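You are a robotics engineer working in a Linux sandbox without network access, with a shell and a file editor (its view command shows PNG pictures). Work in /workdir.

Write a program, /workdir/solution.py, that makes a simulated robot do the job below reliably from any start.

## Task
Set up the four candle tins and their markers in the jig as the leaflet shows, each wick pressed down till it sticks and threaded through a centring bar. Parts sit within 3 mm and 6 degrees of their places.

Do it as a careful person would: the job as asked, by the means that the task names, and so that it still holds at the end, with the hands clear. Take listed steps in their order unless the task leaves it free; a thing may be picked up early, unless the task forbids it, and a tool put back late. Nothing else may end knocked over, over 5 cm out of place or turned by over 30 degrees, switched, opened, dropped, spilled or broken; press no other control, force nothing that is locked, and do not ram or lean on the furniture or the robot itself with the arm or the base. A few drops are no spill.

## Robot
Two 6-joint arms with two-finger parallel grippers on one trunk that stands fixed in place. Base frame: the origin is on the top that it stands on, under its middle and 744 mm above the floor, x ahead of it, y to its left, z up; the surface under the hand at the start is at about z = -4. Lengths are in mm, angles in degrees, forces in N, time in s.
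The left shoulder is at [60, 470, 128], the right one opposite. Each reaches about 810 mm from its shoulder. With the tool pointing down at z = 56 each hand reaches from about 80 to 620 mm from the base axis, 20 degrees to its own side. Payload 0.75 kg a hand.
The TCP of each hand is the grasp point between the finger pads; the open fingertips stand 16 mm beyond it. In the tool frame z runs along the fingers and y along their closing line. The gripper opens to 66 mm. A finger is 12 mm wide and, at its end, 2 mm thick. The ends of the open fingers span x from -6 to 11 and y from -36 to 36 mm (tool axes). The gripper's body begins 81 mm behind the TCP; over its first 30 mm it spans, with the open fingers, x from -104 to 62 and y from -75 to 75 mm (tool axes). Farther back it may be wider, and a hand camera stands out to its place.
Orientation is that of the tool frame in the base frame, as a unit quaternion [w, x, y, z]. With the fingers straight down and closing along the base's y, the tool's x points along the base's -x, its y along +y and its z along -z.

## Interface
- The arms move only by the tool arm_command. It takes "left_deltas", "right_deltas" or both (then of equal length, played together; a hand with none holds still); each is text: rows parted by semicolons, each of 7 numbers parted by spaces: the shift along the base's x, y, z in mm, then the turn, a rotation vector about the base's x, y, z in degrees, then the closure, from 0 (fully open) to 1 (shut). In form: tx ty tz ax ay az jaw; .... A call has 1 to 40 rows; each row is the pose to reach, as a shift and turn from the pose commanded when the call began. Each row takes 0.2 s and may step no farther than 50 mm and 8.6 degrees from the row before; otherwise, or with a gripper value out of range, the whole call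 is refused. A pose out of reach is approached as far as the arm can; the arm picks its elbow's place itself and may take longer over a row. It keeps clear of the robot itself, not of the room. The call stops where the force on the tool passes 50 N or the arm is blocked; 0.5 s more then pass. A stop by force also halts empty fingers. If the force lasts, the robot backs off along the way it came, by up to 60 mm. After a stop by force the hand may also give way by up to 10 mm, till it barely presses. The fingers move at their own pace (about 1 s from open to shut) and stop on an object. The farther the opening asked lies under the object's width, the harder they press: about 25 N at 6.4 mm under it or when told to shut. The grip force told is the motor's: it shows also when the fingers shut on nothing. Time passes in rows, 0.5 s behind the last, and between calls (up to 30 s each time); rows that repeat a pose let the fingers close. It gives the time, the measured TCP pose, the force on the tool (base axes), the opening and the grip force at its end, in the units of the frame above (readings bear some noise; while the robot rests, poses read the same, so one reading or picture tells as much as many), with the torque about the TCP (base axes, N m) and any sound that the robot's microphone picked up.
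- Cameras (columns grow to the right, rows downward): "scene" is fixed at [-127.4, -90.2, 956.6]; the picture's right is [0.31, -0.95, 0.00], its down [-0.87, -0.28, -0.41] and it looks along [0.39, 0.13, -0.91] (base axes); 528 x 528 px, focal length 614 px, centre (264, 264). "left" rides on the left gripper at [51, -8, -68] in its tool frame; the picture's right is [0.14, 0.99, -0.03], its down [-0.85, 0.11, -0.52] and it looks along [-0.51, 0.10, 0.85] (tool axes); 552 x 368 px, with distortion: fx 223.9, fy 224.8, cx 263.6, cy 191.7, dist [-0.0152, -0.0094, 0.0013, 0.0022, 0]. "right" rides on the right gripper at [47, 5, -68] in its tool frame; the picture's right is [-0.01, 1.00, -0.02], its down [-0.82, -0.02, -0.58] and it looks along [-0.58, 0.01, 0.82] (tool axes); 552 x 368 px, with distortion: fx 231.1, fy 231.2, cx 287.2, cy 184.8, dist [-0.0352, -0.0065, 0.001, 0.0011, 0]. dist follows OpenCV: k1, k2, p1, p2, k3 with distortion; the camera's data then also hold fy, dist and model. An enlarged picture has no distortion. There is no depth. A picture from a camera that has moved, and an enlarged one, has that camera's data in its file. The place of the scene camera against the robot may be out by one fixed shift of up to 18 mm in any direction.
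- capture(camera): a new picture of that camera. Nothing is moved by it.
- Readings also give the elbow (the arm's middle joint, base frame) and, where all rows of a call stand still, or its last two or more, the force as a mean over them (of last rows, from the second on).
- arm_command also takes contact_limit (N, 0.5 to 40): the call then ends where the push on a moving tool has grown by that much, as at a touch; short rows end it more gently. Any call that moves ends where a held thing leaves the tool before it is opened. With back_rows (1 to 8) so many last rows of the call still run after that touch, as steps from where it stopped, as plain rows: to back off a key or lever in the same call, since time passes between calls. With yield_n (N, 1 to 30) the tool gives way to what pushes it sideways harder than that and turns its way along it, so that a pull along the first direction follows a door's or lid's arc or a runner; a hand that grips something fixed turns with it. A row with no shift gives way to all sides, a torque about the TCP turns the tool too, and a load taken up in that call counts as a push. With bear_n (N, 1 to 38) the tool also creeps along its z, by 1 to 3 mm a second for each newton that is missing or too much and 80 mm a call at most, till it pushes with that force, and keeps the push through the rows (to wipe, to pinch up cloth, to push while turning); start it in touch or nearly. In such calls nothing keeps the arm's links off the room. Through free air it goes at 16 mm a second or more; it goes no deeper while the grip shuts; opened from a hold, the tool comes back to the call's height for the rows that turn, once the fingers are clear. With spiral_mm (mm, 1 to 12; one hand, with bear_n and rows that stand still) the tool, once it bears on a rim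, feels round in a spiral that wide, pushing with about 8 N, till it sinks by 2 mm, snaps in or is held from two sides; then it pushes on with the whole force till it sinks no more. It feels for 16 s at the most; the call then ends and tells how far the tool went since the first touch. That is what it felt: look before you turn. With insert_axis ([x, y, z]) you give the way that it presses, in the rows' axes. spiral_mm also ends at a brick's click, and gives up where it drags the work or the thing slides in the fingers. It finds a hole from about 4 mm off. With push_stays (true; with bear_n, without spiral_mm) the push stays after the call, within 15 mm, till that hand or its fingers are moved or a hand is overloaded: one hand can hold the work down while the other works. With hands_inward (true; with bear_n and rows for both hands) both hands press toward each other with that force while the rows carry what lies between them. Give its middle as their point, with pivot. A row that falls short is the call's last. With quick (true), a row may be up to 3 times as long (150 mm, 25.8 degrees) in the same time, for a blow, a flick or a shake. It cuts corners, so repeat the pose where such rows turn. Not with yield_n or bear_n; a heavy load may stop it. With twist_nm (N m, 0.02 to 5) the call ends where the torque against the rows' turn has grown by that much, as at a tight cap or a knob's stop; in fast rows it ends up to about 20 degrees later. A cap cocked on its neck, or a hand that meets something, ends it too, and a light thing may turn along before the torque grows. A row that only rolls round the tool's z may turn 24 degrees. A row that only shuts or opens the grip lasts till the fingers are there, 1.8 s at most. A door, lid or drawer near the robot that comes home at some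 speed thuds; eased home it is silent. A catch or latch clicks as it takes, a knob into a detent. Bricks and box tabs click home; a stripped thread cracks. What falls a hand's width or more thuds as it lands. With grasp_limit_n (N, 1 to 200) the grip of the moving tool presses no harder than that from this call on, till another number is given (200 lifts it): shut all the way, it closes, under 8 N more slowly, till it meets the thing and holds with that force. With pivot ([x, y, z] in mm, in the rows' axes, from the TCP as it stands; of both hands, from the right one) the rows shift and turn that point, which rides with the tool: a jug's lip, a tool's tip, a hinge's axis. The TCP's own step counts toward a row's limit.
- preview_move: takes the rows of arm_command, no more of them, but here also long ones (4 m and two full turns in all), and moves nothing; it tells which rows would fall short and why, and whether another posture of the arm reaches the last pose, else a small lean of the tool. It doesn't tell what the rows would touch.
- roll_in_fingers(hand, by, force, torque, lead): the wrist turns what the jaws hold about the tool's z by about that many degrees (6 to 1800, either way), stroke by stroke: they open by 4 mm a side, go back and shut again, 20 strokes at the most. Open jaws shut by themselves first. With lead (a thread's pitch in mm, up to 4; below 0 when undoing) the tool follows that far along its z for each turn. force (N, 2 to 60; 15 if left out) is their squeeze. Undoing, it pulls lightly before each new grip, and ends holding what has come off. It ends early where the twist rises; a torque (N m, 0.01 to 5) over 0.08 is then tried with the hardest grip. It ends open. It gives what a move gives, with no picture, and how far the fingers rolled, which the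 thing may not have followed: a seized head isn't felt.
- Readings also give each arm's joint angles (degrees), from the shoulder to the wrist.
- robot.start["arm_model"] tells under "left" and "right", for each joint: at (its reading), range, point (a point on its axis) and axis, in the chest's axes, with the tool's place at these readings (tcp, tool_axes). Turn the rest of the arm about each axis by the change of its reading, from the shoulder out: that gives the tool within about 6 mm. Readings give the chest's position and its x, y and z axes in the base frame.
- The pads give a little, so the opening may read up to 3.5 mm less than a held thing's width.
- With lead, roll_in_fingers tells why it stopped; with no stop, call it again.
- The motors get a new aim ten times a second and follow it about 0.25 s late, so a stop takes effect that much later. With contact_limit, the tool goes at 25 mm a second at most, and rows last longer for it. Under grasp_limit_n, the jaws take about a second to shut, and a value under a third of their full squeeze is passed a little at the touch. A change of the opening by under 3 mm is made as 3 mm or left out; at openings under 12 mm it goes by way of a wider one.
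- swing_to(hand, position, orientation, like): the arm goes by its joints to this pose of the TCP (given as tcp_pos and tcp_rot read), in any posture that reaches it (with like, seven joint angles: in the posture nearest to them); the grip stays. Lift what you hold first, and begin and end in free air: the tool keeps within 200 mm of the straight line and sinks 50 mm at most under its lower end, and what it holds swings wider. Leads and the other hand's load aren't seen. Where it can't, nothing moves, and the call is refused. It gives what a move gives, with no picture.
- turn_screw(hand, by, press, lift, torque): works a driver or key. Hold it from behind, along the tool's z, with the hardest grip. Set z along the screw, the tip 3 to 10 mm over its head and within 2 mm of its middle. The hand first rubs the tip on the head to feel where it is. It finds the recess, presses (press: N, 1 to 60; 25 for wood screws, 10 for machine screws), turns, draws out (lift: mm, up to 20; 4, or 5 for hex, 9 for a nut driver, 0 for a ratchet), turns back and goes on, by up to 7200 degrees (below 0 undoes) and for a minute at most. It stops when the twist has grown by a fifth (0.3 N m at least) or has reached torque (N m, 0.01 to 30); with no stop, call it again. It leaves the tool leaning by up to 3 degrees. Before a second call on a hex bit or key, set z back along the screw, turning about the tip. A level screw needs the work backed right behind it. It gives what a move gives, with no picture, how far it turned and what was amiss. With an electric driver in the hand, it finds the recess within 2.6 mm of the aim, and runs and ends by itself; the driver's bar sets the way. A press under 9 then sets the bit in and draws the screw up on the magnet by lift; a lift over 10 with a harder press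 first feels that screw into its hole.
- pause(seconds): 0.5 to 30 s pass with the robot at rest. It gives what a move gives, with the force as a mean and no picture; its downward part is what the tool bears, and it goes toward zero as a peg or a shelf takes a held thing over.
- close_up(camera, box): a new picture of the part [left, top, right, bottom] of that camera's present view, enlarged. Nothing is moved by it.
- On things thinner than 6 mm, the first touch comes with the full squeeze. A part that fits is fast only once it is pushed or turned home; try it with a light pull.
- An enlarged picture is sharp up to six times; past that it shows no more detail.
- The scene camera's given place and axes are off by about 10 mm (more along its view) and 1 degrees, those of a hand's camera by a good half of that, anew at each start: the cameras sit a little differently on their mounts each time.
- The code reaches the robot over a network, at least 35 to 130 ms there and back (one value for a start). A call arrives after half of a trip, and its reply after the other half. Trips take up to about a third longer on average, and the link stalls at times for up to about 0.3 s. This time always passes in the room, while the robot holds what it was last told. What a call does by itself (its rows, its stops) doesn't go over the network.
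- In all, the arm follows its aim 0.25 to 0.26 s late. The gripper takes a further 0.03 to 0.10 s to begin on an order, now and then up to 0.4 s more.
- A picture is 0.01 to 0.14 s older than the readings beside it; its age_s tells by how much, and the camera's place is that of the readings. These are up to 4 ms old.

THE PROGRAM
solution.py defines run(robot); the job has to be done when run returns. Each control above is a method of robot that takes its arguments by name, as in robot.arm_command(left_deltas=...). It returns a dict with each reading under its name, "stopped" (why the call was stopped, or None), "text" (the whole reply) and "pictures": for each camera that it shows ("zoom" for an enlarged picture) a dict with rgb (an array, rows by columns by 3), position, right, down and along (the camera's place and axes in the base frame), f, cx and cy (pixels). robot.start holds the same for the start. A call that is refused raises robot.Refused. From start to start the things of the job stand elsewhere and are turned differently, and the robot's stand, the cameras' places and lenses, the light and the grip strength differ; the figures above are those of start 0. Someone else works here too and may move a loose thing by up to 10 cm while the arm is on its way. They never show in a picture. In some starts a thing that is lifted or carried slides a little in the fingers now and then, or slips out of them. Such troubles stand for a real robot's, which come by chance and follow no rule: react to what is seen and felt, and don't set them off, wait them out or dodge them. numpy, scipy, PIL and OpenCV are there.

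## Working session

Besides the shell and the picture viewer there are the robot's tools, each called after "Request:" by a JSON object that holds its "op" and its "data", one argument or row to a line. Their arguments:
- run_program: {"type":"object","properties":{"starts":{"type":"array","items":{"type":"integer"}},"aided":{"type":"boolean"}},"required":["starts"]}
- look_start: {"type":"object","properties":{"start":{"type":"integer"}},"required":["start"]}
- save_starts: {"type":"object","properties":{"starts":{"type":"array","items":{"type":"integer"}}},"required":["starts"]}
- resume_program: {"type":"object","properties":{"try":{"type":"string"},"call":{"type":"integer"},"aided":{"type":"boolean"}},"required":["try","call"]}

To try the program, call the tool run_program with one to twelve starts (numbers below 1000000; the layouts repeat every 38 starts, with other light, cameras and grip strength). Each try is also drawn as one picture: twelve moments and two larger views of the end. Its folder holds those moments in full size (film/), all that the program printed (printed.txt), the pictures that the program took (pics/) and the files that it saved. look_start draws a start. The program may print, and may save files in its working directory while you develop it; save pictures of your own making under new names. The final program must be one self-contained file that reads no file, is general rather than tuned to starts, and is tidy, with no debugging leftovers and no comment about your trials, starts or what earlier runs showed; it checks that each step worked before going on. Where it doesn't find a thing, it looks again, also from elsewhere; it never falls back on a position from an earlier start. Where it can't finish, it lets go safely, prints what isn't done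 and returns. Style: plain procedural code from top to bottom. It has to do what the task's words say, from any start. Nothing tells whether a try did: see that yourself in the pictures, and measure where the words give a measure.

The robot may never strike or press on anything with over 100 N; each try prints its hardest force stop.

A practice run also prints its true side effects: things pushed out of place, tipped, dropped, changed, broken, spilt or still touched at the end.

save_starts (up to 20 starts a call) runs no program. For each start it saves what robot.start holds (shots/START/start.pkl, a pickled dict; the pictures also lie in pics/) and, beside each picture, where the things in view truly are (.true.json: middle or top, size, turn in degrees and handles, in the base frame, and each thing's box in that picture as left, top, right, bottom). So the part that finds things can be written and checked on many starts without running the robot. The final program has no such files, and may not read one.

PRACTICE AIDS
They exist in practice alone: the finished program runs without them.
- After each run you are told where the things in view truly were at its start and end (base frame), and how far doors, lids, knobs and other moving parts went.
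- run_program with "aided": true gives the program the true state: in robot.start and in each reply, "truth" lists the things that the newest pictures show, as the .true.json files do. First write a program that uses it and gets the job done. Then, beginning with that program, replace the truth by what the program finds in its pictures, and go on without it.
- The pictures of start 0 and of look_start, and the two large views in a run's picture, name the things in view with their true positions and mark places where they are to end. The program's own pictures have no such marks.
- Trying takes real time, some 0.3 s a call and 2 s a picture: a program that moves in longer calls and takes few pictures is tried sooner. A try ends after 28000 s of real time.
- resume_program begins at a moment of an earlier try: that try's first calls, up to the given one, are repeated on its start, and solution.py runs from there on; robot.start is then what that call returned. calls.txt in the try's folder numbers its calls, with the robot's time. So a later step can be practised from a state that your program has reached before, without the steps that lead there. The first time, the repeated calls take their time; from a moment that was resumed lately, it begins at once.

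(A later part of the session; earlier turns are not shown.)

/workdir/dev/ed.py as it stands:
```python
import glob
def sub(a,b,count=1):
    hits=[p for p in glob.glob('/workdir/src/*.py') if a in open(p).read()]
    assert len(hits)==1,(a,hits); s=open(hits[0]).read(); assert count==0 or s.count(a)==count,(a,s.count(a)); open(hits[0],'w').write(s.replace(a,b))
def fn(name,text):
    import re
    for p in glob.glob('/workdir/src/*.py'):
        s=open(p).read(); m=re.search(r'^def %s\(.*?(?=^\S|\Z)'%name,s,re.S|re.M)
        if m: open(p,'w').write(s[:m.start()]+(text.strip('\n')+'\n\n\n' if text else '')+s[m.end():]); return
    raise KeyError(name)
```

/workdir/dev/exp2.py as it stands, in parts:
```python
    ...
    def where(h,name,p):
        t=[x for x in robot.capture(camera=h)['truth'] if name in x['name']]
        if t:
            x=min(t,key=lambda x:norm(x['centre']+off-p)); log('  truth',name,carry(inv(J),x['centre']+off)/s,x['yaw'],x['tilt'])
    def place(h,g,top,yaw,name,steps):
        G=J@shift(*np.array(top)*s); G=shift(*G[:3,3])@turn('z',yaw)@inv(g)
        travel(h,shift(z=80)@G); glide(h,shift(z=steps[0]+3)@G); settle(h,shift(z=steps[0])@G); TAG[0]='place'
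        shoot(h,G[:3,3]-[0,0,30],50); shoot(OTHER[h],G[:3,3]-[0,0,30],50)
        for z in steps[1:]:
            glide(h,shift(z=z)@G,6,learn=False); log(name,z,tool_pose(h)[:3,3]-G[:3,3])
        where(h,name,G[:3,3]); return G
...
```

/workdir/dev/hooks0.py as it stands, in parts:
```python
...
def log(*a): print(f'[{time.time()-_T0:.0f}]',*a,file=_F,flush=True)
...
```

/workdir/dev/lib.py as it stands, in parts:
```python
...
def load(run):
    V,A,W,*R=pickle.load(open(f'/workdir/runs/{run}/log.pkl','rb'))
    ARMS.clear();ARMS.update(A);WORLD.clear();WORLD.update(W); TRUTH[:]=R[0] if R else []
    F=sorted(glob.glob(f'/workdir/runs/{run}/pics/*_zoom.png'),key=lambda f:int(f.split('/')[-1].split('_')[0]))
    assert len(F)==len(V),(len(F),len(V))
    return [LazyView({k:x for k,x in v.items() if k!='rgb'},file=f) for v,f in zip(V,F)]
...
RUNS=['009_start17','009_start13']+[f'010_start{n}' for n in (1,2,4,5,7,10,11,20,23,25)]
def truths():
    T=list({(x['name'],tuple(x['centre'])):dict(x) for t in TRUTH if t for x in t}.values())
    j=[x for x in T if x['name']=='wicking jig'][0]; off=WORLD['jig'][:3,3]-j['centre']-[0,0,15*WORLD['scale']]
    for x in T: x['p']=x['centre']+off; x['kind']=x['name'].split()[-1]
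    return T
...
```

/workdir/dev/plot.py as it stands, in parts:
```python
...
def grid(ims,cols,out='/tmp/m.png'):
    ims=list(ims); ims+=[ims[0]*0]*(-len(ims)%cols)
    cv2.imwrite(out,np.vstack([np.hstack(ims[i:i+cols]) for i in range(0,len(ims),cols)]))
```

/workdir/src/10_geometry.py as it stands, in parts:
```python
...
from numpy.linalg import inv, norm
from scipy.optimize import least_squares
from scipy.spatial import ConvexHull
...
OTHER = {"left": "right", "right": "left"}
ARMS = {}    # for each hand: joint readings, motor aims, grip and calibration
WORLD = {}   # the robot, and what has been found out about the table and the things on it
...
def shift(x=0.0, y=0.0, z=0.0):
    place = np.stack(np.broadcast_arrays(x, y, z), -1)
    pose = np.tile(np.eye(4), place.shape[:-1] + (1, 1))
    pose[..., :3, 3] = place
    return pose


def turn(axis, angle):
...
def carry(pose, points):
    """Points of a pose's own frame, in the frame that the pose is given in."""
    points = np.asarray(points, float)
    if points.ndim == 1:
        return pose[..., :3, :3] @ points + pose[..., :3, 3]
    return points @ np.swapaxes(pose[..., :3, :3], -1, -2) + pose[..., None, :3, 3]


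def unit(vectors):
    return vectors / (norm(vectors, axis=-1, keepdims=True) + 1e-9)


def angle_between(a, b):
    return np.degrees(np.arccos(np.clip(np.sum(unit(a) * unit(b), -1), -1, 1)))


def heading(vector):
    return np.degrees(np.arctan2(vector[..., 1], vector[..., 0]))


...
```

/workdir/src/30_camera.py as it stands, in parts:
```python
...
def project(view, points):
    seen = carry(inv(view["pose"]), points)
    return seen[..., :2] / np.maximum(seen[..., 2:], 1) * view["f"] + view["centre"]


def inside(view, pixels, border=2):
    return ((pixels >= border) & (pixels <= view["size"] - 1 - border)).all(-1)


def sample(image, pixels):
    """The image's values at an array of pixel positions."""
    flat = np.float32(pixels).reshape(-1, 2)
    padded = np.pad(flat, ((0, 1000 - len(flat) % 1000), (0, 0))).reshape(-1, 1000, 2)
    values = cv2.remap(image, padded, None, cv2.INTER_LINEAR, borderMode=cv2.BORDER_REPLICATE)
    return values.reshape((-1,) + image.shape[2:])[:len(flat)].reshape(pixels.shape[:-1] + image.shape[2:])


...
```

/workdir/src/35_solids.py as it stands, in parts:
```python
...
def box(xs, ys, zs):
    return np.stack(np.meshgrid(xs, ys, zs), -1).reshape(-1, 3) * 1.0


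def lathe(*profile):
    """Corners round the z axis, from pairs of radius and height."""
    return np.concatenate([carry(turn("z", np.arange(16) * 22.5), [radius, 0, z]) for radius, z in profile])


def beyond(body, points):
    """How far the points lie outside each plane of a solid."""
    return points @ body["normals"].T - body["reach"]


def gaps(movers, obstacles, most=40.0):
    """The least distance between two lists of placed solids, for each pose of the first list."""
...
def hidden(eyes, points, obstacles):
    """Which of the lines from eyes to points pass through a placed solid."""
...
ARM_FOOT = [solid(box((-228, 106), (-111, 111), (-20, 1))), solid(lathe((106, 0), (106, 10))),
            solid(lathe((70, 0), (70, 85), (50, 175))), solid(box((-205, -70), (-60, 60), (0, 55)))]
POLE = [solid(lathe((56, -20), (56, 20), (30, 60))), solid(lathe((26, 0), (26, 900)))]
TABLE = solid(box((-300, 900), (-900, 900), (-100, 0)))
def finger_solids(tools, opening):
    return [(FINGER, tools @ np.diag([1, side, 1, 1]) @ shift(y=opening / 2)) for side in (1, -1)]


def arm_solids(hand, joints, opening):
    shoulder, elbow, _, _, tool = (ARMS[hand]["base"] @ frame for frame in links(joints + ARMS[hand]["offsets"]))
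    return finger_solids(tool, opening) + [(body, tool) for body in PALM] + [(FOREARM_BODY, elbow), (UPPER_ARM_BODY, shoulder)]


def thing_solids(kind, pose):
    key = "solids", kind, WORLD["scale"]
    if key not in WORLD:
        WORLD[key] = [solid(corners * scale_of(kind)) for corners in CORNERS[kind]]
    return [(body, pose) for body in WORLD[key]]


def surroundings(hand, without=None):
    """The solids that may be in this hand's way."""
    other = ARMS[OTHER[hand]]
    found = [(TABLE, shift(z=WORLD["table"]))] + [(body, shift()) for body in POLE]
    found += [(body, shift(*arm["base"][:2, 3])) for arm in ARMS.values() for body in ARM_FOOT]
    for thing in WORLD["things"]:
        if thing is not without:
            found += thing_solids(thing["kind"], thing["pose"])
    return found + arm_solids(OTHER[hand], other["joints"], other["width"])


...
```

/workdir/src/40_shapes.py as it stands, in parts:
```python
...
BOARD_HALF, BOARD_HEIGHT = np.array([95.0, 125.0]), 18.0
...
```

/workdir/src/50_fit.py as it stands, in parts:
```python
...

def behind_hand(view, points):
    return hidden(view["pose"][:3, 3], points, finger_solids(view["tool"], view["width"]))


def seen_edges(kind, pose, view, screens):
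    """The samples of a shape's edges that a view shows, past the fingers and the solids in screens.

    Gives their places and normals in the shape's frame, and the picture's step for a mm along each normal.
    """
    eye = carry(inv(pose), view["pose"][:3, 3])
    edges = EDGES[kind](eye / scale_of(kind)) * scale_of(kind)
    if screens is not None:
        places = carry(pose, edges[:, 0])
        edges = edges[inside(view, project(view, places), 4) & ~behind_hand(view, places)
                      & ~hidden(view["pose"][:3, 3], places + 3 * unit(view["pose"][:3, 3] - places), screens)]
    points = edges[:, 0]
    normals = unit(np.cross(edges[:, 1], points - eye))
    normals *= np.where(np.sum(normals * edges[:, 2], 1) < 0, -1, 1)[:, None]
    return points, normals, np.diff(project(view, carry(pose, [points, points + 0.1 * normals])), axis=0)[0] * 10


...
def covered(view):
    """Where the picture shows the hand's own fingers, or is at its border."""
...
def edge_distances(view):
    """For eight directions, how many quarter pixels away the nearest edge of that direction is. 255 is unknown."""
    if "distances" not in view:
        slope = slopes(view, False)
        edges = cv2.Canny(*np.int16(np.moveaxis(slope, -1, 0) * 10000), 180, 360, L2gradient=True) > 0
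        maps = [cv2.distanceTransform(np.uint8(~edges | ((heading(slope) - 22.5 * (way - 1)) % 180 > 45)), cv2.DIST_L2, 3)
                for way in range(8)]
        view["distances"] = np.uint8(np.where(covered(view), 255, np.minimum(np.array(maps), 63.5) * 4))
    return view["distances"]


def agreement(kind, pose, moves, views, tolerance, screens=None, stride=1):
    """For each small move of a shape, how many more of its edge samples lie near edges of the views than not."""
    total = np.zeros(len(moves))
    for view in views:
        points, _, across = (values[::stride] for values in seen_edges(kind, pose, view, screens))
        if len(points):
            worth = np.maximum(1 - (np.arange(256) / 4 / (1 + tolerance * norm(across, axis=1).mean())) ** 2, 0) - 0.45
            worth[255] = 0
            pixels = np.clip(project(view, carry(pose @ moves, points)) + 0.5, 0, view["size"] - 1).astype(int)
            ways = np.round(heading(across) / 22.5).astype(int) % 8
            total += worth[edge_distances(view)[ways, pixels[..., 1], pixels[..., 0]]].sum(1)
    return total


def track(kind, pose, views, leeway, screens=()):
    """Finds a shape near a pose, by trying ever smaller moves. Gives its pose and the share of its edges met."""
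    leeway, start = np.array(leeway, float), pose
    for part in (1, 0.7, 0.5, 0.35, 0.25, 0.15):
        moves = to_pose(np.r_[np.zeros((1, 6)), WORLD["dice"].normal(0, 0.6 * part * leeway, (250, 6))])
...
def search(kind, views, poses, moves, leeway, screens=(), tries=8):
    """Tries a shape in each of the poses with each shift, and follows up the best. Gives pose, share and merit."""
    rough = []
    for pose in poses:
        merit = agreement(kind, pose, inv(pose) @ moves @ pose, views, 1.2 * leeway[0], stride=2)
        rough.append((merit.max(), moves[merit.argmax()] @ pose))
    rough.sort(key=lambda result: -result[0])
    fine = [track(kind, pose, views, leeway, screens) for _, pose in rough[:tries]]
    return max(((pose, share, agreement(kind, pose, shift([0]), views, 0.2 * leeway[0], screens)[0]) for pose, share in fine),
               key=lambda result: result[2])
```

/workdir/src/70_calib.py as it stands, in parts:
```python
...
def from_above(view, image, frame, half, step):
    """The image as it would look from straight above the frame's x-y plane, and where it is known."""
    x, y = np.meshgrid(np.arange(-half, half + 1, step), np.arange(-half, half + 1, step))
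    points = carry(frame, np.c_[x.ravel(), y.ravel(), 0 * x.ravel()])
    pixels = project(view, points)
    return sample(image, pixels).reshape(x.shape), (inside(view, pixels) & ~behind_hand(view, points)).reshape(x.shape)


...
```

View /tmp/m.png

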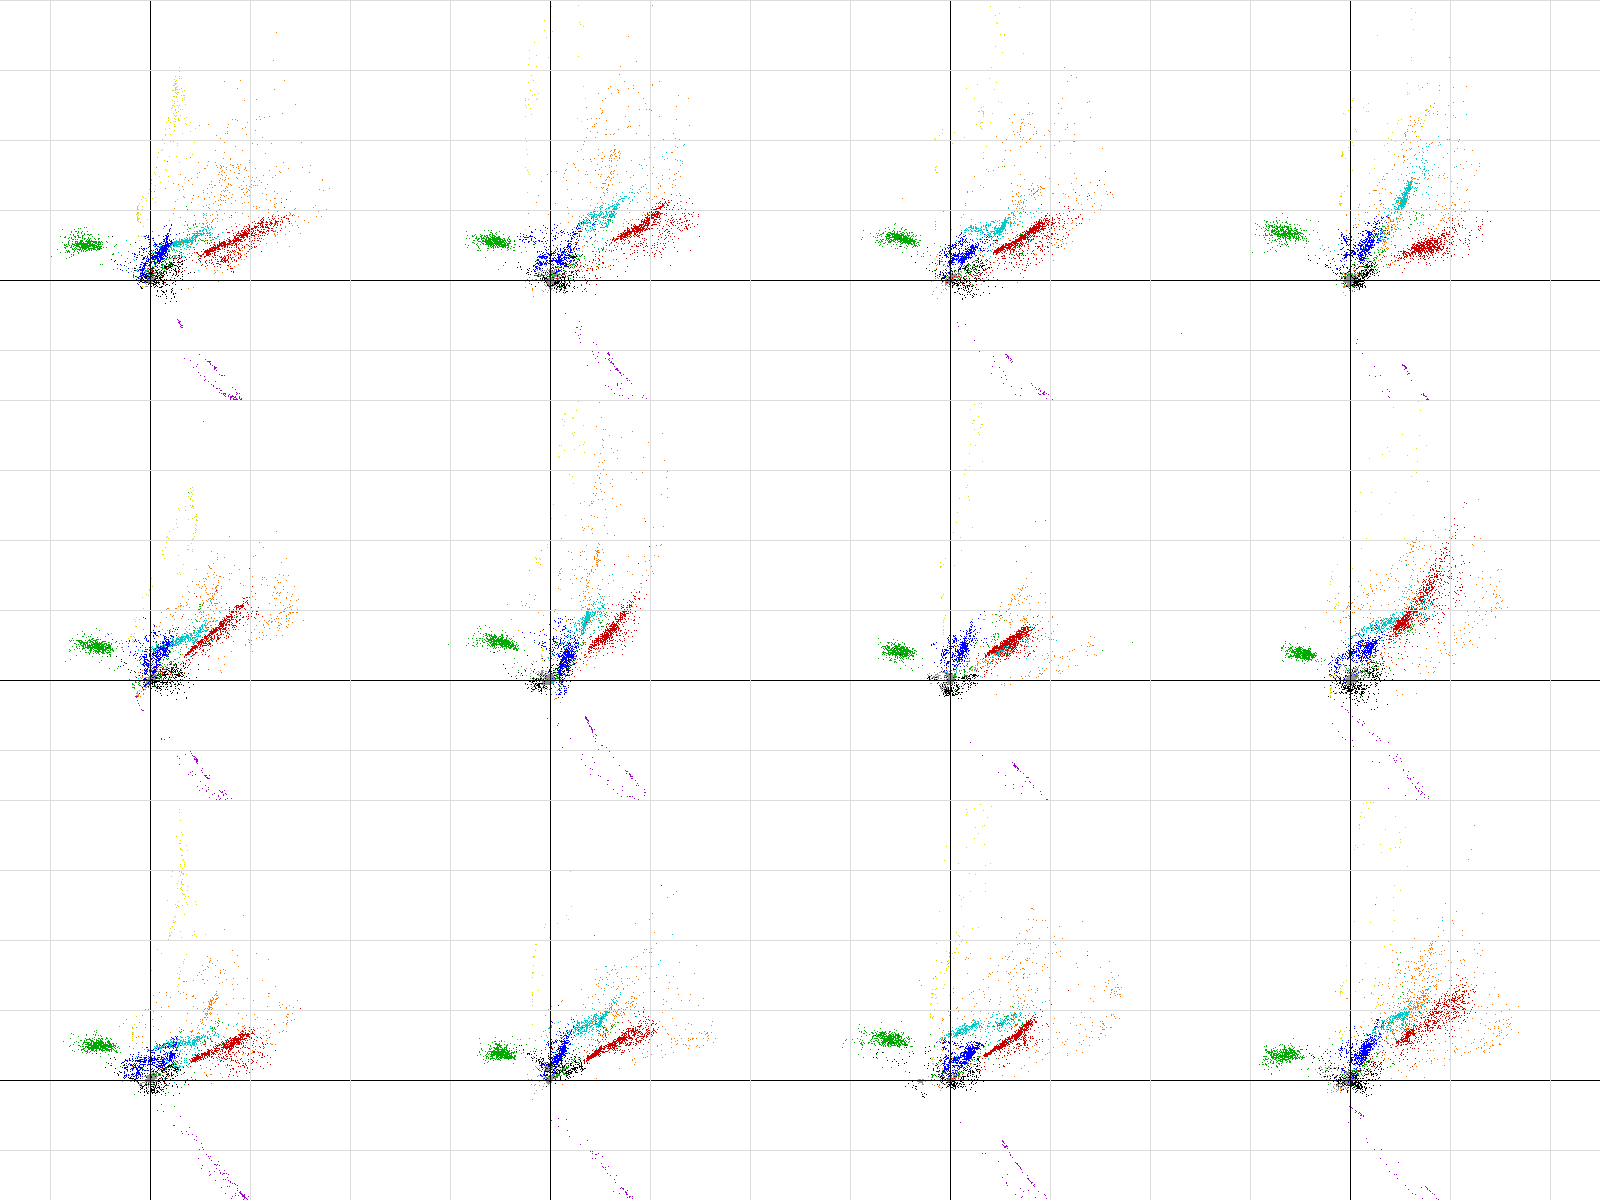

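```bash
cd /workdir && python3 - <<'E'
exec(open('/workdir/dev/ed.py').read())
sub('''        edges = cv2.Canny(*np.int16(np.moveaxis(slope, -1, 0) * 10000), 180, 360, L2gradient=True) > 0
''','''        grain = np.clip(cv2.medianBlur(np.uint8(np.minimum(norm(slope, axis=2), 0.2) * 1000), 41), 6, 22) / 1000
        edges = cv2.Canny(*np.int16(np.moveaxis(slope, -1, 0) / grain * 100), 200, 350, L2gradient=True) > 0
''')
sub('''        merit = agreement(kind, pose, inv(pose) @ moves @ pose, views, 1.2 * leeway[0], stride=2)
        rough.append((merit.max(), moves[merit.argmax()] @ pose))''','''        merit = agreement(kind, pose, moves, views, leeway[0], stride=2)
        rough.append((merit.max(), pose @ moves[merit.argmax()]))''')
E
cat > src/75_find.py <<'E'
# ---------------------------------------------------------------- finding the things on the table

# For each sort of part: its kind, how many there are, the weights of log red, green and blue in which
# it stands out from what lies round it, and its width.
SORTS = {
    "black tin": ("tin", 2, (-0.2, -0.2, -0.2), 56),
    "gold tin": ("tin", 2, (0.7, 0, -0.7), 56),
    "purple marker": ("marker", 1, (0.3, -1, 0.7), 22),
    "yellow marker": ("marker", 1, (0, 0.8, -0.8), 22),
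    "bar": ("bar", 4, (1.5, -1.55, 0), 20),
    "wick": ("wick", 4, (0.8, 0.5, -0.4), 3),
}
GOOD_SHARE = 0.55


def attitudes(kind):
    """Orientations spread over all the ways in which a part may lie."""
    if kind == "bar":
        poses = [turn("z", yaw) @ turn("y", pitch) @ turn("x", roll) for yaw in range(0, 180, 12)
                 for pitch in (-26, -13, 0, 13, 26) for roll in (-90, -25, 0, 25, 90, 180)]
        return np.r_[poses, turn("z", np.arange(0, 360, 20)) @ turn("y", 90)]
    step = {"tin": 18, "marker": 22.5, "wick": 10}[kind]
    return np.concatenate([turn("z", np.linspace(0, 360, int(360 / step * np.sin(np.radians(tilt))) + 1, False)) @ turn("y", tilt)
                           for tilt in np.arange(0, 121 if kind == "wick" else 181, step)])


def standing_solids(*kinds, without=None):
    return [placed for thing in WORLD["things"] if thing is not without and (not kinds or thing["kind"] in kinds)
            for placed in thing_solids(thing["kind"], thing["pose"])]


def identify(kind, place, views, screens):
    """The pose of a part near a place, whichever way it lies, and the share of its edges that were met."""
    moves = box(*[np.arange(-32, 33, 4)] * 3)
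    spread = norm(moves / {"bar": (22, 13, 13), "wick": (9, 9, 34)}.get(kind, 16), axis=1)
    leeway = (4, 4, 4) + {"tin": (10, 10, 0.1), "marker": (12, 12, 0.1), "wick": (6, 6, 0.1), "bar": (14, 7, 7)}[kind]
    best = search(kind, views, shift(*place) @ attitudes(kind), shift(*moves[spread < 1].T), leeway, screens)
    twins = [search(kind, views, [best[0] @ turn("x", roll)] * 2, shift(*moves[spread < 0.6].T), leeway, screens)
             for roll in range(0, 360, 90 if kind == "bar" else 180)]
    # A tin's bottom looks much like its rim, so it has to match clearly better to count as upside down.
    return max([best] + twins, key=lambda result: result[2] - 14 * len(views) * (kind == "tin" and result[0][2, 2] < -0.5))[:2]


def contrast(view, sort):
    """How much each pixel stands out in the way that this sort of part does, from 0 to 1."""
    _, _, weights, width = SORTS[sort]
    image = cv2.GaussianBlur(np.log(view["rgb"] + 5) @ np.float32(weights), (0, 0), 1)
    size = int((1.5 * width + 5) * view["f"] / (1.2 * view["pose"][2, 3])) + 3
    image = cv2.morphologyEx(image, cv2.MORPH_TOPHAT, np.ones((size, size), np.uint8))
    return np.clip(cv2.dilate(image - np.median(image), None) / 0.4, 0, 1)


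def candidates(sort, views):
    """Places at which the views agree on the look of this sort of part, the likeliest first."""
    width = SORTS[sort][3]
    step = 3 if width < 10 else 5
    places = np.stack(np.meshgrid(np.arange(-60, 640, step), np.arange(-520, 540, step),
                                  WORLD["table"] + np.arange(5, 90 if width < 10 else 70, 6), indexing="ij"), -1)
    total, count = np.zeros((2,) + places.shape[:3], np.float32)
    for view in views:
        pixels = project(view, places)
        shown = inside(view, pixels)
        values = sample(np.where(covered(view), np.float32("nan"), np.log(contrast(view, sort) + 0.1)), pixels[shown])
        total[shown] += np.nan_to_num(values)
        count[shown] += np.isfinite(values)
    votes = np.maximum(np.exp((total - 2) / (count + 1)) - 0.25, 0) * (count > 1)
    known = standing_solids() + fixed_solids()
    for index in np.array_split(np.argwhere(votes), 20):
        for body, pose in known:
            votes[tuple(index[beyond(body, carry(inv(pose), places[tuple(index.T)])).max(1) < 2].T)] = 0
    votes = gaussian_filter(votes, max(width / 3.5, 7) / np.array([step, step, 6]), mode="constant")
    peaks = (votes == maximum_filter(votes, (7, 7, 9))) & (votes > 0)
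    return places[peaks][np.argsort(-votes[peaks])], np.sort(votes[peaks])[::-1]


def views_of(place, views, screens, most=5):
    """The nearest of the views that show a place."""
    views = [view for view in views if inside(view, project(view, place), 20)
             and not hidden(view["pose"][:3, 3], place[None], screens + finger_solids(view["tool"], view["width"]))[0]]
    return sorted(views, key=lambda view: norm(view["pose"][:3, 3] - place) / view["f"])[:most]


def find_large(kind, views, middle, half, yaws):
    """A board or the leaflet, sought in an area of the table, as a thing; or None."""
    moves = shift(*box(np.arange(-half[0], half[0], 12), np.arange(-half[1], half[1], 12), 0).T)
    pose, share, _ = search(kind, views, shift(*middle) @ turn("z", yaws), moves, (10, 10, 1, 0.3, 0.3, 4), standing_solids("jig", "leaflet"), 3)
    return dict(kind=kind, pose=pose, share=share)


E
python3 - <<'E'
exec(open('/workdir/dev/ed.py').read())
fn('surroundings','''
def standing_solids(*kinds, without=None):
    return [placed for thing in WORLD["things"] if thing is not without and (not kinds or thing["kind"] in kinds)
            for placed in thing_solids(thing["kind"], thing["pose"])]


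def fixed_solids():
    return ([(TABLE, shift(z=WORLD["table"]))] + [(body, shift()) for body in POLE]
            + [(body, shift(*arm["base"][:2, 3])) for arm in ARMS.values() for body in ARM_FOOT])


def surroundings(hand, without=None):
    """The solids that may be in this hand's way."""
    other = ARMS[OTHER[hand]]
    return fixed_solids() + standing_solids(without=without) + arm_solids(OTHER[hand], other["joints"], other["width"])
''')
p='/workdir/src/75_find.py'; s=open(p).read(); a=s.index('def standing_solids'); b=s.index('def identify'); open(p,'w').write(s[:a]+s[b:])
E
cat > dev/t_seed.py <<'E'
exec(open('dev/lib.py').read())
O=poses()
for r in RUNS[int(sys.argv[1])::2]:
    V=load(r); T=truths(); o=[]; t0=time.time(); vs=[v for v in V if v['tag'][:4]=='tile']
    WORLD['things']=[dict(kind='jig',pose=WORLD['jig'])]; z=WORLD['table']
    for a in (('leaflet',(500,50,z),(110,160),np.arange(-15,16,3)),('board',(330,310,z+18*WORLD['scale']),(190,190),np.arange(0,180,6)),('board',(330,-230,z+18*WORLD['scale']),(190,190),np.arange(0,180,6))):
        t=find_large(a[0],vs,*a[1:]); WORLD['things'].append(t); c=carry(t['pose'],[96.5*(a[0]=='leaflet'),0,0])
        o.append(f"{a[0][0]}{t['share']:.2f}/{min([999]+[norm((x['p']-c)[:2]) for x in T if x['kind']==a[0]]):.0f}")
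    o.append(round(time.time()-t0))
    for sort in SORTS:
        X=[x for x in O[r] if all(w in x['name'] for w in sort.split())]; P,sc=candidates(sort,vs); o.append('| '+sort[:2])
        for p,c in list(zip(P,sc))[:len(X)+1]:
            d=min(norm(x['p']-p) for x in X); o.append(f"{c*(1000 if sort=='wick' else 100):.0f}"+(f'/{d:.0f}' if d<35 else 'x'))
        WORLD['things']+=X
    print(r[4:],*o,round(time.time()-t0),flush=True)
E
export OMP_NUM_THREADS=1 OPENBLAS_NUM_THREADS=1; sed -i 's/^from scipy.optimize/from scipy.ndimage import gaussian_filter, maximum_filter\nfrom scipy.optimize/' src/10_geometry.py; python3 dev/t_seed.py 0 & python3 dev/t_seed.py 1; wait
```

```text
start13 l0.64/2 b0.85/1 b0.76/1 11 | bl 31/8 29/3 26x | go 31/4 25/9 17x | pu 38/5 19x | ye 31/6 21x | ba 45/20 45/12 45/11 44/17 36/26 | wi 218x 201x 105/24 94x 93x 18
start17 l0.63/1 b0.83/1 b0.94/3 11 | bl 37/5 33x 33/7 | go 33/4 31/5 12x | pu 38/5 17x | ye 30/6 10x | ba 47/19 46/18 42/19 40/16 39/20 | wi 179x 135x 128x 127x 122x 18
start2 l0.67/2 b0.78/0 b0.95/1 10 | bl 39/4 39/4 26x | go 27/4 25/5 18x | pu 34/6 23x | ye 39/6 20x | ba 47/10 43/15 40/12 34/13 19x | wi 178x 178x 172x 164x 161x 16
start1 l0.93/3 b0.33/262 b0.89/3 10 | bl 32/14 27/6 25x | go 26/4 24/5 20x | pu 36/6 13x | ye 35/7 15x | ba 47/13 46/17 45/11 44/16 41/9 | wi 300x 258x 111x 106x 103x 16
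start5 l0.89/2 b0.83/3 b0.81/1 11 | bl 30/7 26/7 24x | go 28/5 25/5 17x | pu 34/2 15x | ye 27/9 19x | ba 44/15 43/15 37/9 36/15 13x | wi 215x 191x 163x 156x 143x 18
start4 l0.66/999 b0.88/4 b0.64/3 11 | bl 30/6 28/6 26x | go 31/3 26/5 16x | pu 34/7 10x | ye 24/8 19x | ba 45/11 38/10 35/17 34/22 19x | wi 228x 221x 207x 193x 149x 18
start10 l0.82/2 b0.74/1 b0.92/1 11 | bl 28/7 26/7 23x | go 31/4 29/4 16x | pu 43/6 10x | ye 29x 29/6 | ba 44/12 39/12 35/8 30/19 29/18 | wi 194x 147x 145x 136x 129x 17
start7 l0.83/2 b0.83/0 b0.93/2 11 | bl 31x 30/4 24x | go 21/4 20/5 20x | pu 31/6 8x | ye 30/6 13x | ba 46/10 35/21 35/12 31/16 31/6 | wi 216x 188x 185x 182x 178x 17
start20 l0.76/1 b0.48/181 b0.94/0 11 | bl 36/3 26x 25/14 | go 29/4 26/3 21x | pu 30/8 14x | ye 17x 15x | ba 40/20 39/12 39/12 38/9 37/11 | wi 241x 240x 227x 138x 97x 17
start11 l0.93/1 b0.87/2 b0.93/1 11 | bl 40/17 32/11 31x | go 22/8 21/2 11x | pu 44/3 10x | ye 27/4 9x | ba 45/8 42/11 39/23 37/12 21x | wi 194x 193x 149x 121x 105x 17
start25 l0.78/5 b0.77/4 b0.77/5 11 | bl 35/14 35/7 34x | go 34/6 31/7 22x | pu 33/8 13x | ye 33/6 27x | ba 43/5 42/14 41/13 40/25 40/16 | wi 257x 207x 166x 150x 138x 18
start23 l0.90/999 b0.81/1 b0.92/1 11 | bl 40/3 34x 27x | go 32/6 25x 14x | pu 38/7 18x | ye 38/2 24x | ba 45/14 37/22 34/13 34/10 32/18 | wi 256x 236x 184x 173x 158x 18
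```

```bash
cd /workdir && cat > /tmp/a.py <<'E'
exec(open('dev/lib.py').read())
O=poses(); ims=[]; _g=gaussian_filter
def gaussian_filter(v,*a,**k):
    ims.append(cv2.cvtColor(cv2.resize(np.uint8(np.clip(v.max(2)*400,0,255))[::-1,::-1],(424,280)),8)); return _g(v,*a,**k)
for r in ('010_start7','010_start20'):
    V=load(r); T=truths(); vs=[v for v in V if v['tag'][:4]=='tile']; z=WORLD['table']
    WORLD['things']=[dict(kind='jig',pose=WORLD['jig'])]+[dict(kind='board',pose=shift(*x['p']+[0,0,9])@turn('z',x['yaw'])) for x in T if x['kind']=='board']+[dict(kind='leaflet',pose=shift(*x['p'][:2],z)@turn('z',x['yaw']+90)@shift(-96.5)) for x in T if x['kind']=='leaflet']
    P=np.stack(np.meshgrid(np.arange(640,-60,-2.5),np.arange(540,-520,-2.5),z+18,indexing='ij'),-1).reshape(-1,3); S=0;N=0
    for v in vs:
        u=project(v,P); k=inside(v,u)&(sample(np.float32(covered(v)),u)<.1); S=S+sample(v['rgb'],u)*k[:,None]; N=N+k
    ims.append(np.uint8(S/np.maximum(N,1)[:,None]).reshape(280,424,3)[...,::-1]); ims.append(cv2.cvtColor(np.uint8(np.minimum(N,5)*50).reshape(280,424),8))
    for sort in SORTS:
        X=[x for x in O[r] if all(w in x['name'] for w in sort.split())]; candidates(sort,vs); WORLD['things']+=X
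        for x in X: cv2.circle(ims[-1],(int((540-x['p'][1])/2.5),int((640-x['p'][0])/2.5)),15,(0,255,0))
grid(ims,4)
E
python3 /tmp/a.py
```

```text
(no output)
```

View /tmp/m.png

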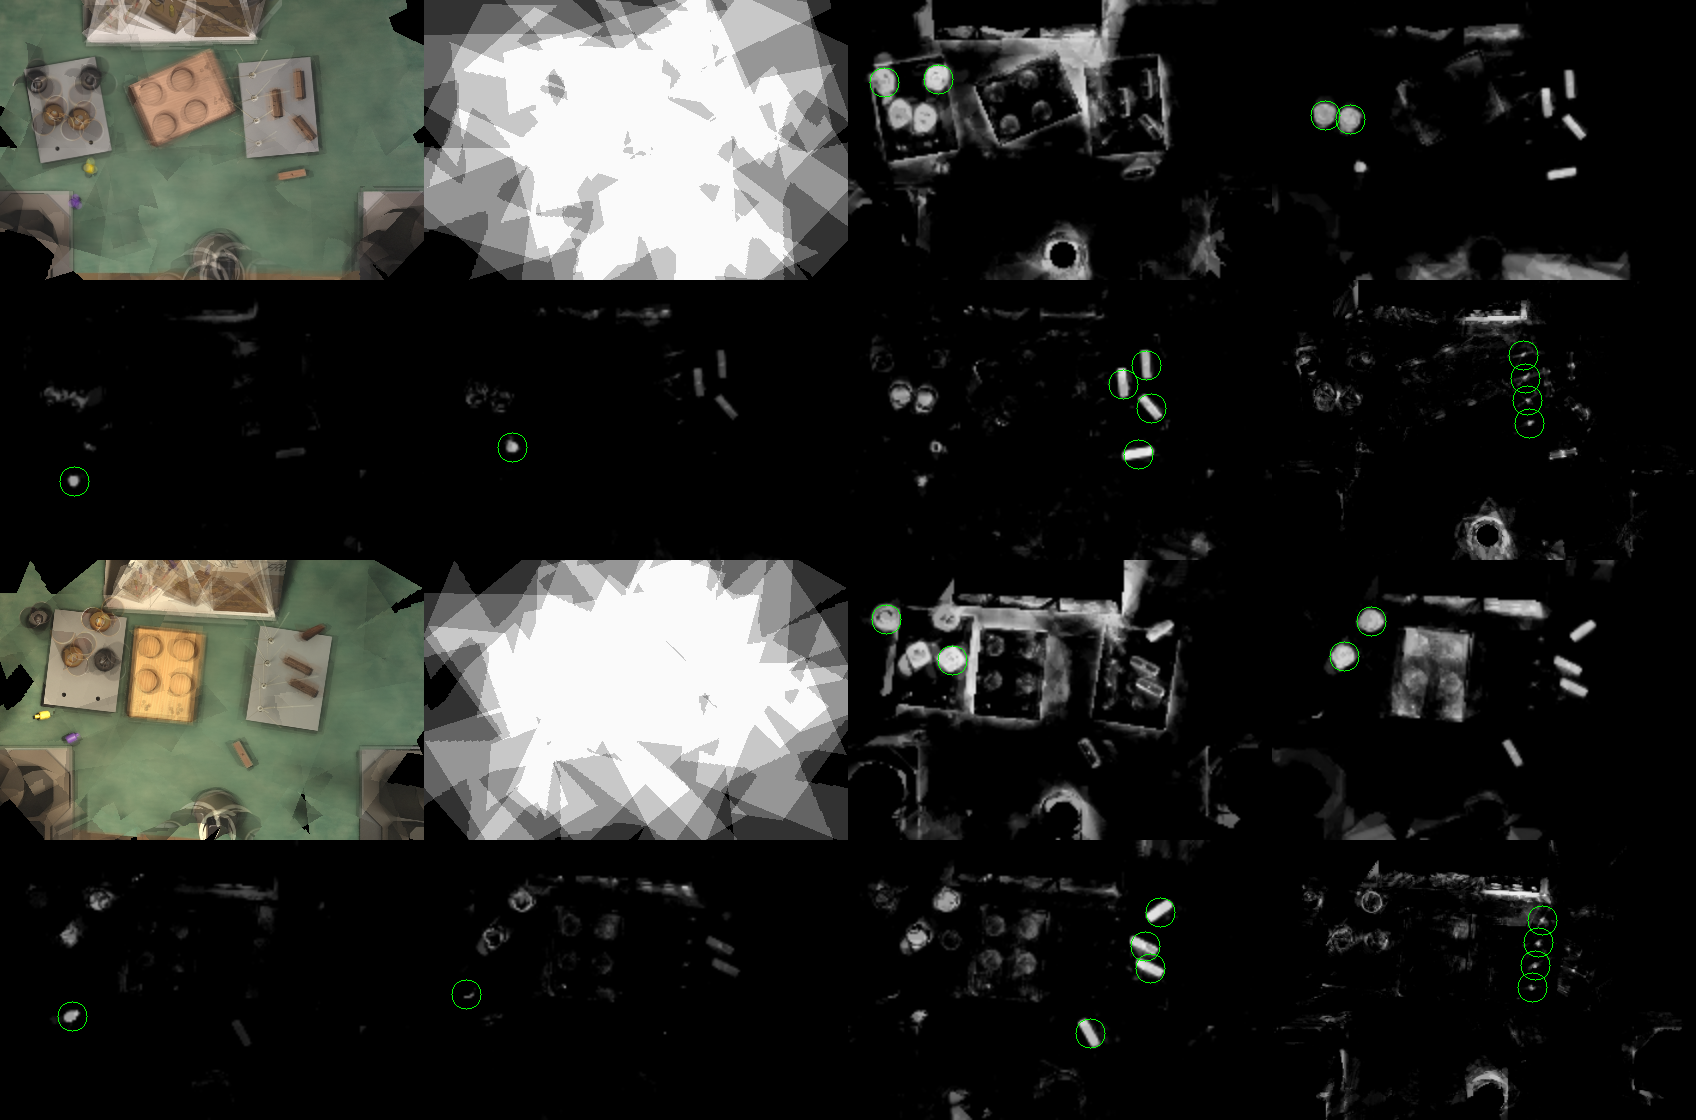

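```bash
cd /workdir && python3 - <<'E'
exec(open('/workdir/dev/ed.py').read())
fn('covered','''
def covered(view, screens=()):
    """Where the picture shows the hand's own fingers or one of the screens, or is at its border."""
    pixels = np.stack(np.meshgrid(*[np.arange(1.5, size, 4) for size in view["size"]]), -1)
    rays = np.c_[(pixels.reshape(-1, 2) - view["centre"]) / view["f"], np.ones(pixels.size // 2)]
    mask = np.uint8(screened(view, carry(view["pose"], 1000 * rays), screens)).reshape(pixels.shape[:2])
    mask = cv2.resize(cv2.dilate(mask, None), tuple(view["size"]), interpolation=cv2.INTER_NEAREST)
    return np.pad(mask[1:-1, 1:-1], 1, constant_values=1) > 0
''')
fn('behind_hand','''
def screened(view, points, screens=()):
    """Which points the hand's own fingers, or the solids in screens, hide from a view."""
    eye = view["pose"][:3, 3]
    return (hidden(eye, points, finger_solids(view["tool"], view["width"]))
            | hidden(eye, points + 3 * unit(eye - points), screens))
''')
sub('''~behind_hand(view, places)
                      & ~hidden(view["pose"][:3, 3], places + 3 * unit(view["pose"][:3, 3] - places), screens)]''','~screened(view, places, screens)]')
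sub('~behind_hand(view, points)','~screened(view, points)')
fn('agreement','''
def agreement(kind, pose, moves, views, tolerance, screens=None, stride=1):
    """For each small move of a shape, how many more of its edge samples lie near edges of the views than not."""
    total = np.zeros(len(moves))
    for view in views:
        if not inside(view, project(view, pose[:3, 3]), -250 if kind in ("board", "leaflet") else -40):
            continue
        points, _, across = (values[::stride] for values in seen_edges(kind, pose, view, screens))
        if len(points):
            worth = np.maximum(1 - (np.arange(256) / 4 / (1 + tolerance * norm(across, axis=1).mean())) ** 2, 0) - 0.45
            worth[255] = 0
            seen = np.tensordot(np.float32(inv(view["pose"]) @ pose @ moves)[:, :3], np.float32(np.insert(points, 3, 1, 1).T), 1)
            columns, rows = (np.clip(seen[:, axis] / np.maximum(seen[:, 2], 1) * view["f"] + float(view["centre"][axis] + 0.5),
                                     0, float(view["size"][axis] - 1)).astype(np.int32) for axis in (0, 1))
            ways = np.round(heading(across) / 22.5).astype(int) % 8
            total += worth[edge_distances(view)[ways, rows, columns]].sum(1)
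    return total
''')
fn('search','''
def rough_matches(kind, views, poses, moves, tolerance):
    """Each of the poses after the move that suits the views best, the best of them first."""
    merits = np.array([agreement(kind, pose, moves, views, tolerance, stride=2) for pose in poses])
    return (poses @ moves[merits.argmax(1)])[np.argsort(-merits.max(1))]
''')
E
cat > src/75_find.py <<'E'
# ---------------------------------------------------------------- finding the things on the table

# For each sort of part: how many there are, the weights of log red, green and blue in which it stands out
# from what lies round it, and its width and length. The last word of a sort is its kind.
SORTS = {
    "gold tin": (2, (0.7, 0, -0.7), 56, 56),
    "black tin": (2, (0.7, -1.8, 0.5), 56, 56),
    "purple marker": (1, (0.3, -1, 0.7), 22, 30),
    "yellow marker": (1, (0, 0.8, -0.8), 22, 30),
    "bar": (4, (1.4, -1.55, 0), 20, 72),
    "wick": (4, (0.8, 0.5, -0.4), 3, 76),
}
# How far a rough match may be off, along and about the thing's own axes.
LEEWAY = {"tin": (4, 4, 4, 10, 10, 0.1), "marker": (4, 4, 4, 12, 12, 0.1), "wick": (4, 4, 4, 6, 6, 0.1),
          "bar": (4, 4, 4, 14, 7, 7), "board": (10, 10, 1, 0.3, 0.3, 4), "leaflet": (10, 10, 1, 0.3, 0.3, 3)}
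GOOD_SHARE = 0.55


def things(*sorts):
    return [thing for thing in WORLD["things"] if thing["sort"] in sorts or thing["kind"] in sorts]


def forget(thing):
    WORLD["things"] = [other for other in WORLD["things"] if other is not thing]


def sort_of(kind, pose, views):
    """Tells tins, and markers, apart by their colour."""
    if kind not in ("tin", "marker"):
        return kind
    points = carry(pose, lathe((20, 10), (12, 0), (20, -10)) if kind == "tin" else lathe((6, 12), (6, 0)))
    colours = np.concatenate([sample(view["rgb"], project(view, points))[
        inside(view, project(view, points)) & ~screened(view, points)] for view in views] + [[(1, 1, 1)]])
    red, green, blue = np.log(np.maximum(colours.mean(0) - 20, 1))
    if kind == "tin":
        return "gold tin" if red - blue > 0.62 else "black tin"
    return "purple marker" if blue > green else "yellow marker" if green - blue > 0.4 else None


def is_free(kind, pose):
    """Whether a thing could be there without being in another."""
    solids = [(TABLE, shift(z=WORLD["table"]))] + standing_solids("board", "leaflet", kind)
    return gaps(thing_solids(kind, pose[None]), solids)[0] > -6 and all(
        norm((other["pose"] - pose)[:3, 3]) > 8 for other in things(kind))


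def note(kind, pose, share, views):
    """Adds a thing that has been found to the world, if the find is sound."""
    sort = sort_of(kind, pose, views)
    if share < GOOD_SHARE or sort is None or not is_free(kind, pose):
        return None
    WORLD["things"].append(dict(kind=kind, sort=sort, pose=pose))
    return WORLD["things"][-1]


def sweep(kind, count, views, places, yaws, heights, cell, step):
    """Seeks upright things of a kind in square cells round the places, till there are so many."""
    if len(things(kind)) < count:
        steps = np.arange(-cell / 2, cell / 2, step)
        poses = (shift(*places.T, WORLD["table"])[:, None] @ turn("z", yaws)).reshape(-1, 4, 4)
        for pose in rough_matches(kind, views, poses, shift(*box(steps, steps, heights).T), step)[:40]:
            if len(things(kind)) < count and all(norm((other["pose"] - pose)[:3, 3]) > 4 * step for other in things(kind)):
                note(kind, *track(kind, pose, views, LEEWAY[kind], standing_solids("jig", "leaflet", "tin")), views)


def attitudes(kind):
    """Orientations spread over all the ways in which a part may lie."""
    if kind == "bar":
        poses = [turn("z", yaw) @ turn("y", pitch) @ turn("x", roll) for yaw in range(0, 180, 12)
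                 for pitch in (-26, -13, 0, 13, 26) for roll in (-90, -25, 0, 25, 90, 180)]
        return np.r_[poses, turn("z", np.arange(0, 360, 20)) @ turn("y", 90)]
    step = {"tin": 18, "marker": 22.5, "wick": 10}[kind]
    return np.concatenate([turn("z", np.linspace(0, 360, int(360 / step * np.sin(np.radians(tilt))) + 1, False)) @ turn("y", tilt)
                           for tilt in np.arange(0, 121 if kind == "wick" else 181, step)])


def identify(kind, place, views):
    """Seeks a part near a place, whichever way it lies, and notes it."""
    screens = standing_solids("jig", "leaflet", "board", "bar", "marker")
    views = [view for view in views if inside(view, project(view, place), 15) and not screened(view, place[None])[0]]
    views = sorted(views, key=lambda view: norm(view["pose"][:3, 3] - place) / view["f"])[:5]
    if len(views) < 2:
        return None
    moves = box(*[np.arange(-32, 33, 4)] * 3)
    spread = norm(moves / {"bar": (22, 15, 15), "wick": (11, 11, 34)}.get(kind, 17), axis=1)
    rough = rough_matches(kind, views, shift(*place) @ attitudes(kind), shift(*moves[spread < 1].T), 4)[:12]
    for _ in range(2):
        finds = [track(kind, pose, views, LEEWAY[kind], screens) for pose in rough]
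        # A tin's bottom looks much like its rim, so it has to match clearly better to count as upside down.
        pose, share = max(finds, key=lambda find: agreement(kind, find[0], shift([0]), views, 0.8, screens)[0]
                          - 14 * len(views) * (kind == "tin" and find[0][2, 2] < -0.5))
        twins = pose @ turn("x", np.array([90, 180, 270] if kind == "bar" else [180, 180]))
        rough = [pose, pose, *rough_matches(kind, views, twins, shift(*moves[spread < 1].T / 2), 3)]
    return note(kind, pose, share, views)


def contrast(view, sort):
    """How much each pixel stands out in the way that this sort of part does, from 0 to 1; nan where it can't tell."""
    _, weights, width, _ = SORTS[sort]
    image = cv2.GaussianBlur(np.log(view["rgb"] + 5) @ np.float32(weights), (0, 0), 1)
    size = int((1.5 * width + 5) * view["f"] / (1.2 * view["pose"][2, 3])) + 3
    image = cv2.morphologyEx(image, cv2.MORPH_TOPHAT, np.ones((size, size), np.uint8))
    image = np.clip(cv2.dilate(image - np.median(image), None) / 0.4, 0, 1)
    image[covered(view, fixed_solids()[1:3] + standing_solids("leaflet"))] = np.nan
    return image


def hunt(sort, views, middle, radius):
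    """Seeks the missing parts of a sort wherever the views agree on their colour. Gives the places that failed."""
    count, _, width, length = SORTS[sort]
    steps = np.array([3, 3, 4] if sort == "wick" else [5, 5, 5])
    low = np.r_[np.maximum(middle[:2] - radius, (-80, -540)), WORLD["table"] + 3]
    high = np.r_[np.minimum(middle[:2] + radius, (660, 560)), WORLD["table"] + 80]
    places = np.stack(np.meshgrid(*map(np.arange, low, high, steps), indexing="ij"), -1)
    total, seen = np.zeros((2,) + places.shape[:3], np.float32)
    for view in views:
        pixels = project(view, places)
        shown = inside(view, pixels)
        values = sample(np.log(contrast(view, sort) + 0.1), pixels[shown])
        total[shown] += np.nan_to_num(values)
        seen[shown] += np.isfinite(values)
    votes = np.maximum(np.exp((total - 1) / (seen + 0.5)) - 0.25, 0) * (seen > 1)
    votes = np.maximum(votes - 1.5 * gaussian_filter(votes, (0.9 * width + 6) / steps * [1, 1, 0]), 0)
    known, failed = standing_solids(*LEEWAY, "jig") + fixed_solids()[1:], []
    while len(things(sort)) < count and len(failed) < 5:
        for body, pose in known:
            near = (votes > 0) & (norm(places - carry(pose, body["middle"]), axis=-1) < body["radius"] + 8)
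            votes[near] *= beyond(body, carry(inv(pose), places[near])).max(1) > (1 if body["radius"] > 100 else 6)
        blurred = gaussian_filter(votes, np.array([length / 4, length / 4, width / 5 + 2]) / steps, mode="constant")
        if blurred.max() <= 0:
            break
        place = places[np.unravel_index(blurred.argmax(), votes.shape)]
        found = identify(sort.split()[-1], place, views)
        known = thing_solids(found["kind"], found["pose"]) if found else []
        if not found:
            votes[norm(places - place, axis=-1) < length / 2] = 0
            failed.append(place)
    return failed


def recognise(views):
    """Finds in the views whatever is still missing, and takes a closer look where that is needed."""
    sweep("leaflet", 1, views, np.array([(500, 50)]), np.arange(-18, 19, 3), 0, 340, 10)
    sweep("board", 2, views, np.array([(320, 310), (320, -220)]), np.arange(0, 180, 5), BOARD_HEIGHT * WORLD["scale"], 340, 10)
    cells = box(np.arange(30, 600, 60), np.arange(-450, 520, 60), 0)[:, :2]
    sweep("tin", 4, views, cells, np.zeros(1), np.array([21, 39]) * WORLD["scale"], 60, 4)
    sweep("wick", 4, views, cells, np.zeros(1), np.array([38, 54]) * WORLD["scale"], 60, 3)
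    for sort, (count, *_) in SORTS.items():
        if len(things(sort)) < count:
            hunt(sort, views, np.zeros(3), 700)


E
cat > dev/t_rec.py <<'E'
exec(open('dev/lib.py').read())
O=poses(); _note=note; N=[]
def note(kind,pose,share,views):
    r=_note(kind,pose,share,views); c=carry(pose,[96.5,0,132] if kind=='leaflet' else [0,0,-9*(kind=='board')])
    X=[x for x in T if x['kind']==kind]; x=min(X,key=lambda x:norm(x['p']-c)) if X else None
    good=x is None or norm(x['p']-c)<8 and abs(angle_between(pose[:3,2],np.array([0,0,1]))-x.get('tilt',0))<8
    if r: N.append(f"{kind[0] if kind!='board' else 'B'}{share*100:.0f}"+('' if good and (x is None or r['sort'].split()[0] in x['name']) else '!!FALSE'))
    elif share>.42 or good: N.append(f"({kind[0]}{share*100:.0f}{'+' if good else ''})")
    else: N.append('.')
    return r
for r in RUNS[int(sys.argv[1])::2]:
    V=load(r); T=truths(); t0=time.time(); vs=[v for v in V if v['tag'][:4]=='tile']; N.clear()
    WORLD['things']=[dict(kind='jig',sort='jig',pose=WORLD['jig'])]
    recognise(vs); print(r[4:],len(WORLD['things']),round(time.time()-t0),*N,flush=True)
E
export OMP_NUM_THREADS=1 OPENBLAS_NUM_THREADS=1; python3 dev/t_rec.py 0 & python3 dev/t_rec.py 1; wait
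```

```text
start17 18 31 l64 B93 B83 t62 t66 t63 t76 w76 w80 w74 w69 m72 m80 b77 b62 b70 b67
start13 17 36 l57 B76 B84 t77 t72 t78 t77 w59 w68 w66 w57 m82 (m53+) (m50) . . . b79 b68 b75 b80
start1 18 32 l65 B89 . B85 t67 t73 t72 t74 w66 w71 w63 w64 m79 m83 b80 b83 b79 b68
start2 18 31 l67 B95 B78 t73 t67 t68 t71 w80 w79 w71 w75 m88 m82 b83 b86 b88 b79
start5 18 33 l89 B82 B83 t75 t69 t77 t63 w73 w84 w72 w64 m83 m82 b73 b85 b73 b86
start4 17 51 l66 B59 B87 t82 t75 t74 t83 w58 w59 w68 . . . . . . . . (w44) (w44) . . . . . . . . . . . . . . . (w50) . . . . . . . m78 m87 b62 (b55+) b72 b56 . . . (b45) (w42) w56!!FALSE
start10 17 37 l72 B92 B73 t67 t68 t74 t68 w70 w73 w68 w75 (m53+) (m53+) (m49+) . . m64 . b81 b80 b81 b77
start7 18 28 l82 B93 B83 t55 t57 (t55+) t56 t56 w76 w79 w69 w64 m76 m75 b77 b73 b85 b80
start11 18 26 l74 B93 B86 t75 t72 t68 t66 w78 w72 w81 w74 m64 m91 b76 b84 b77 b76
start20 15 41 l76 B94 . . . . . . . (b55) (b51) . . . . . . . . . . . (b43) . . . . . . . . . . . t69 t68 t77 t68 w69 w62 w71 w64 (m50+) (m52+) . . (m50+) . . (m43) . b68 b78 b87 . b86
start23 18 29 l90 B92 B81 t66 t65 t71 t67 w73 w67 w58 w64 m83 m79 b68 b80 b87 b83
start25 18 30 l76 B77 B76 t67 t70 t71 t70 w70 w69 w65 w68 m89 m87 b77 b74 b76 b82
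```

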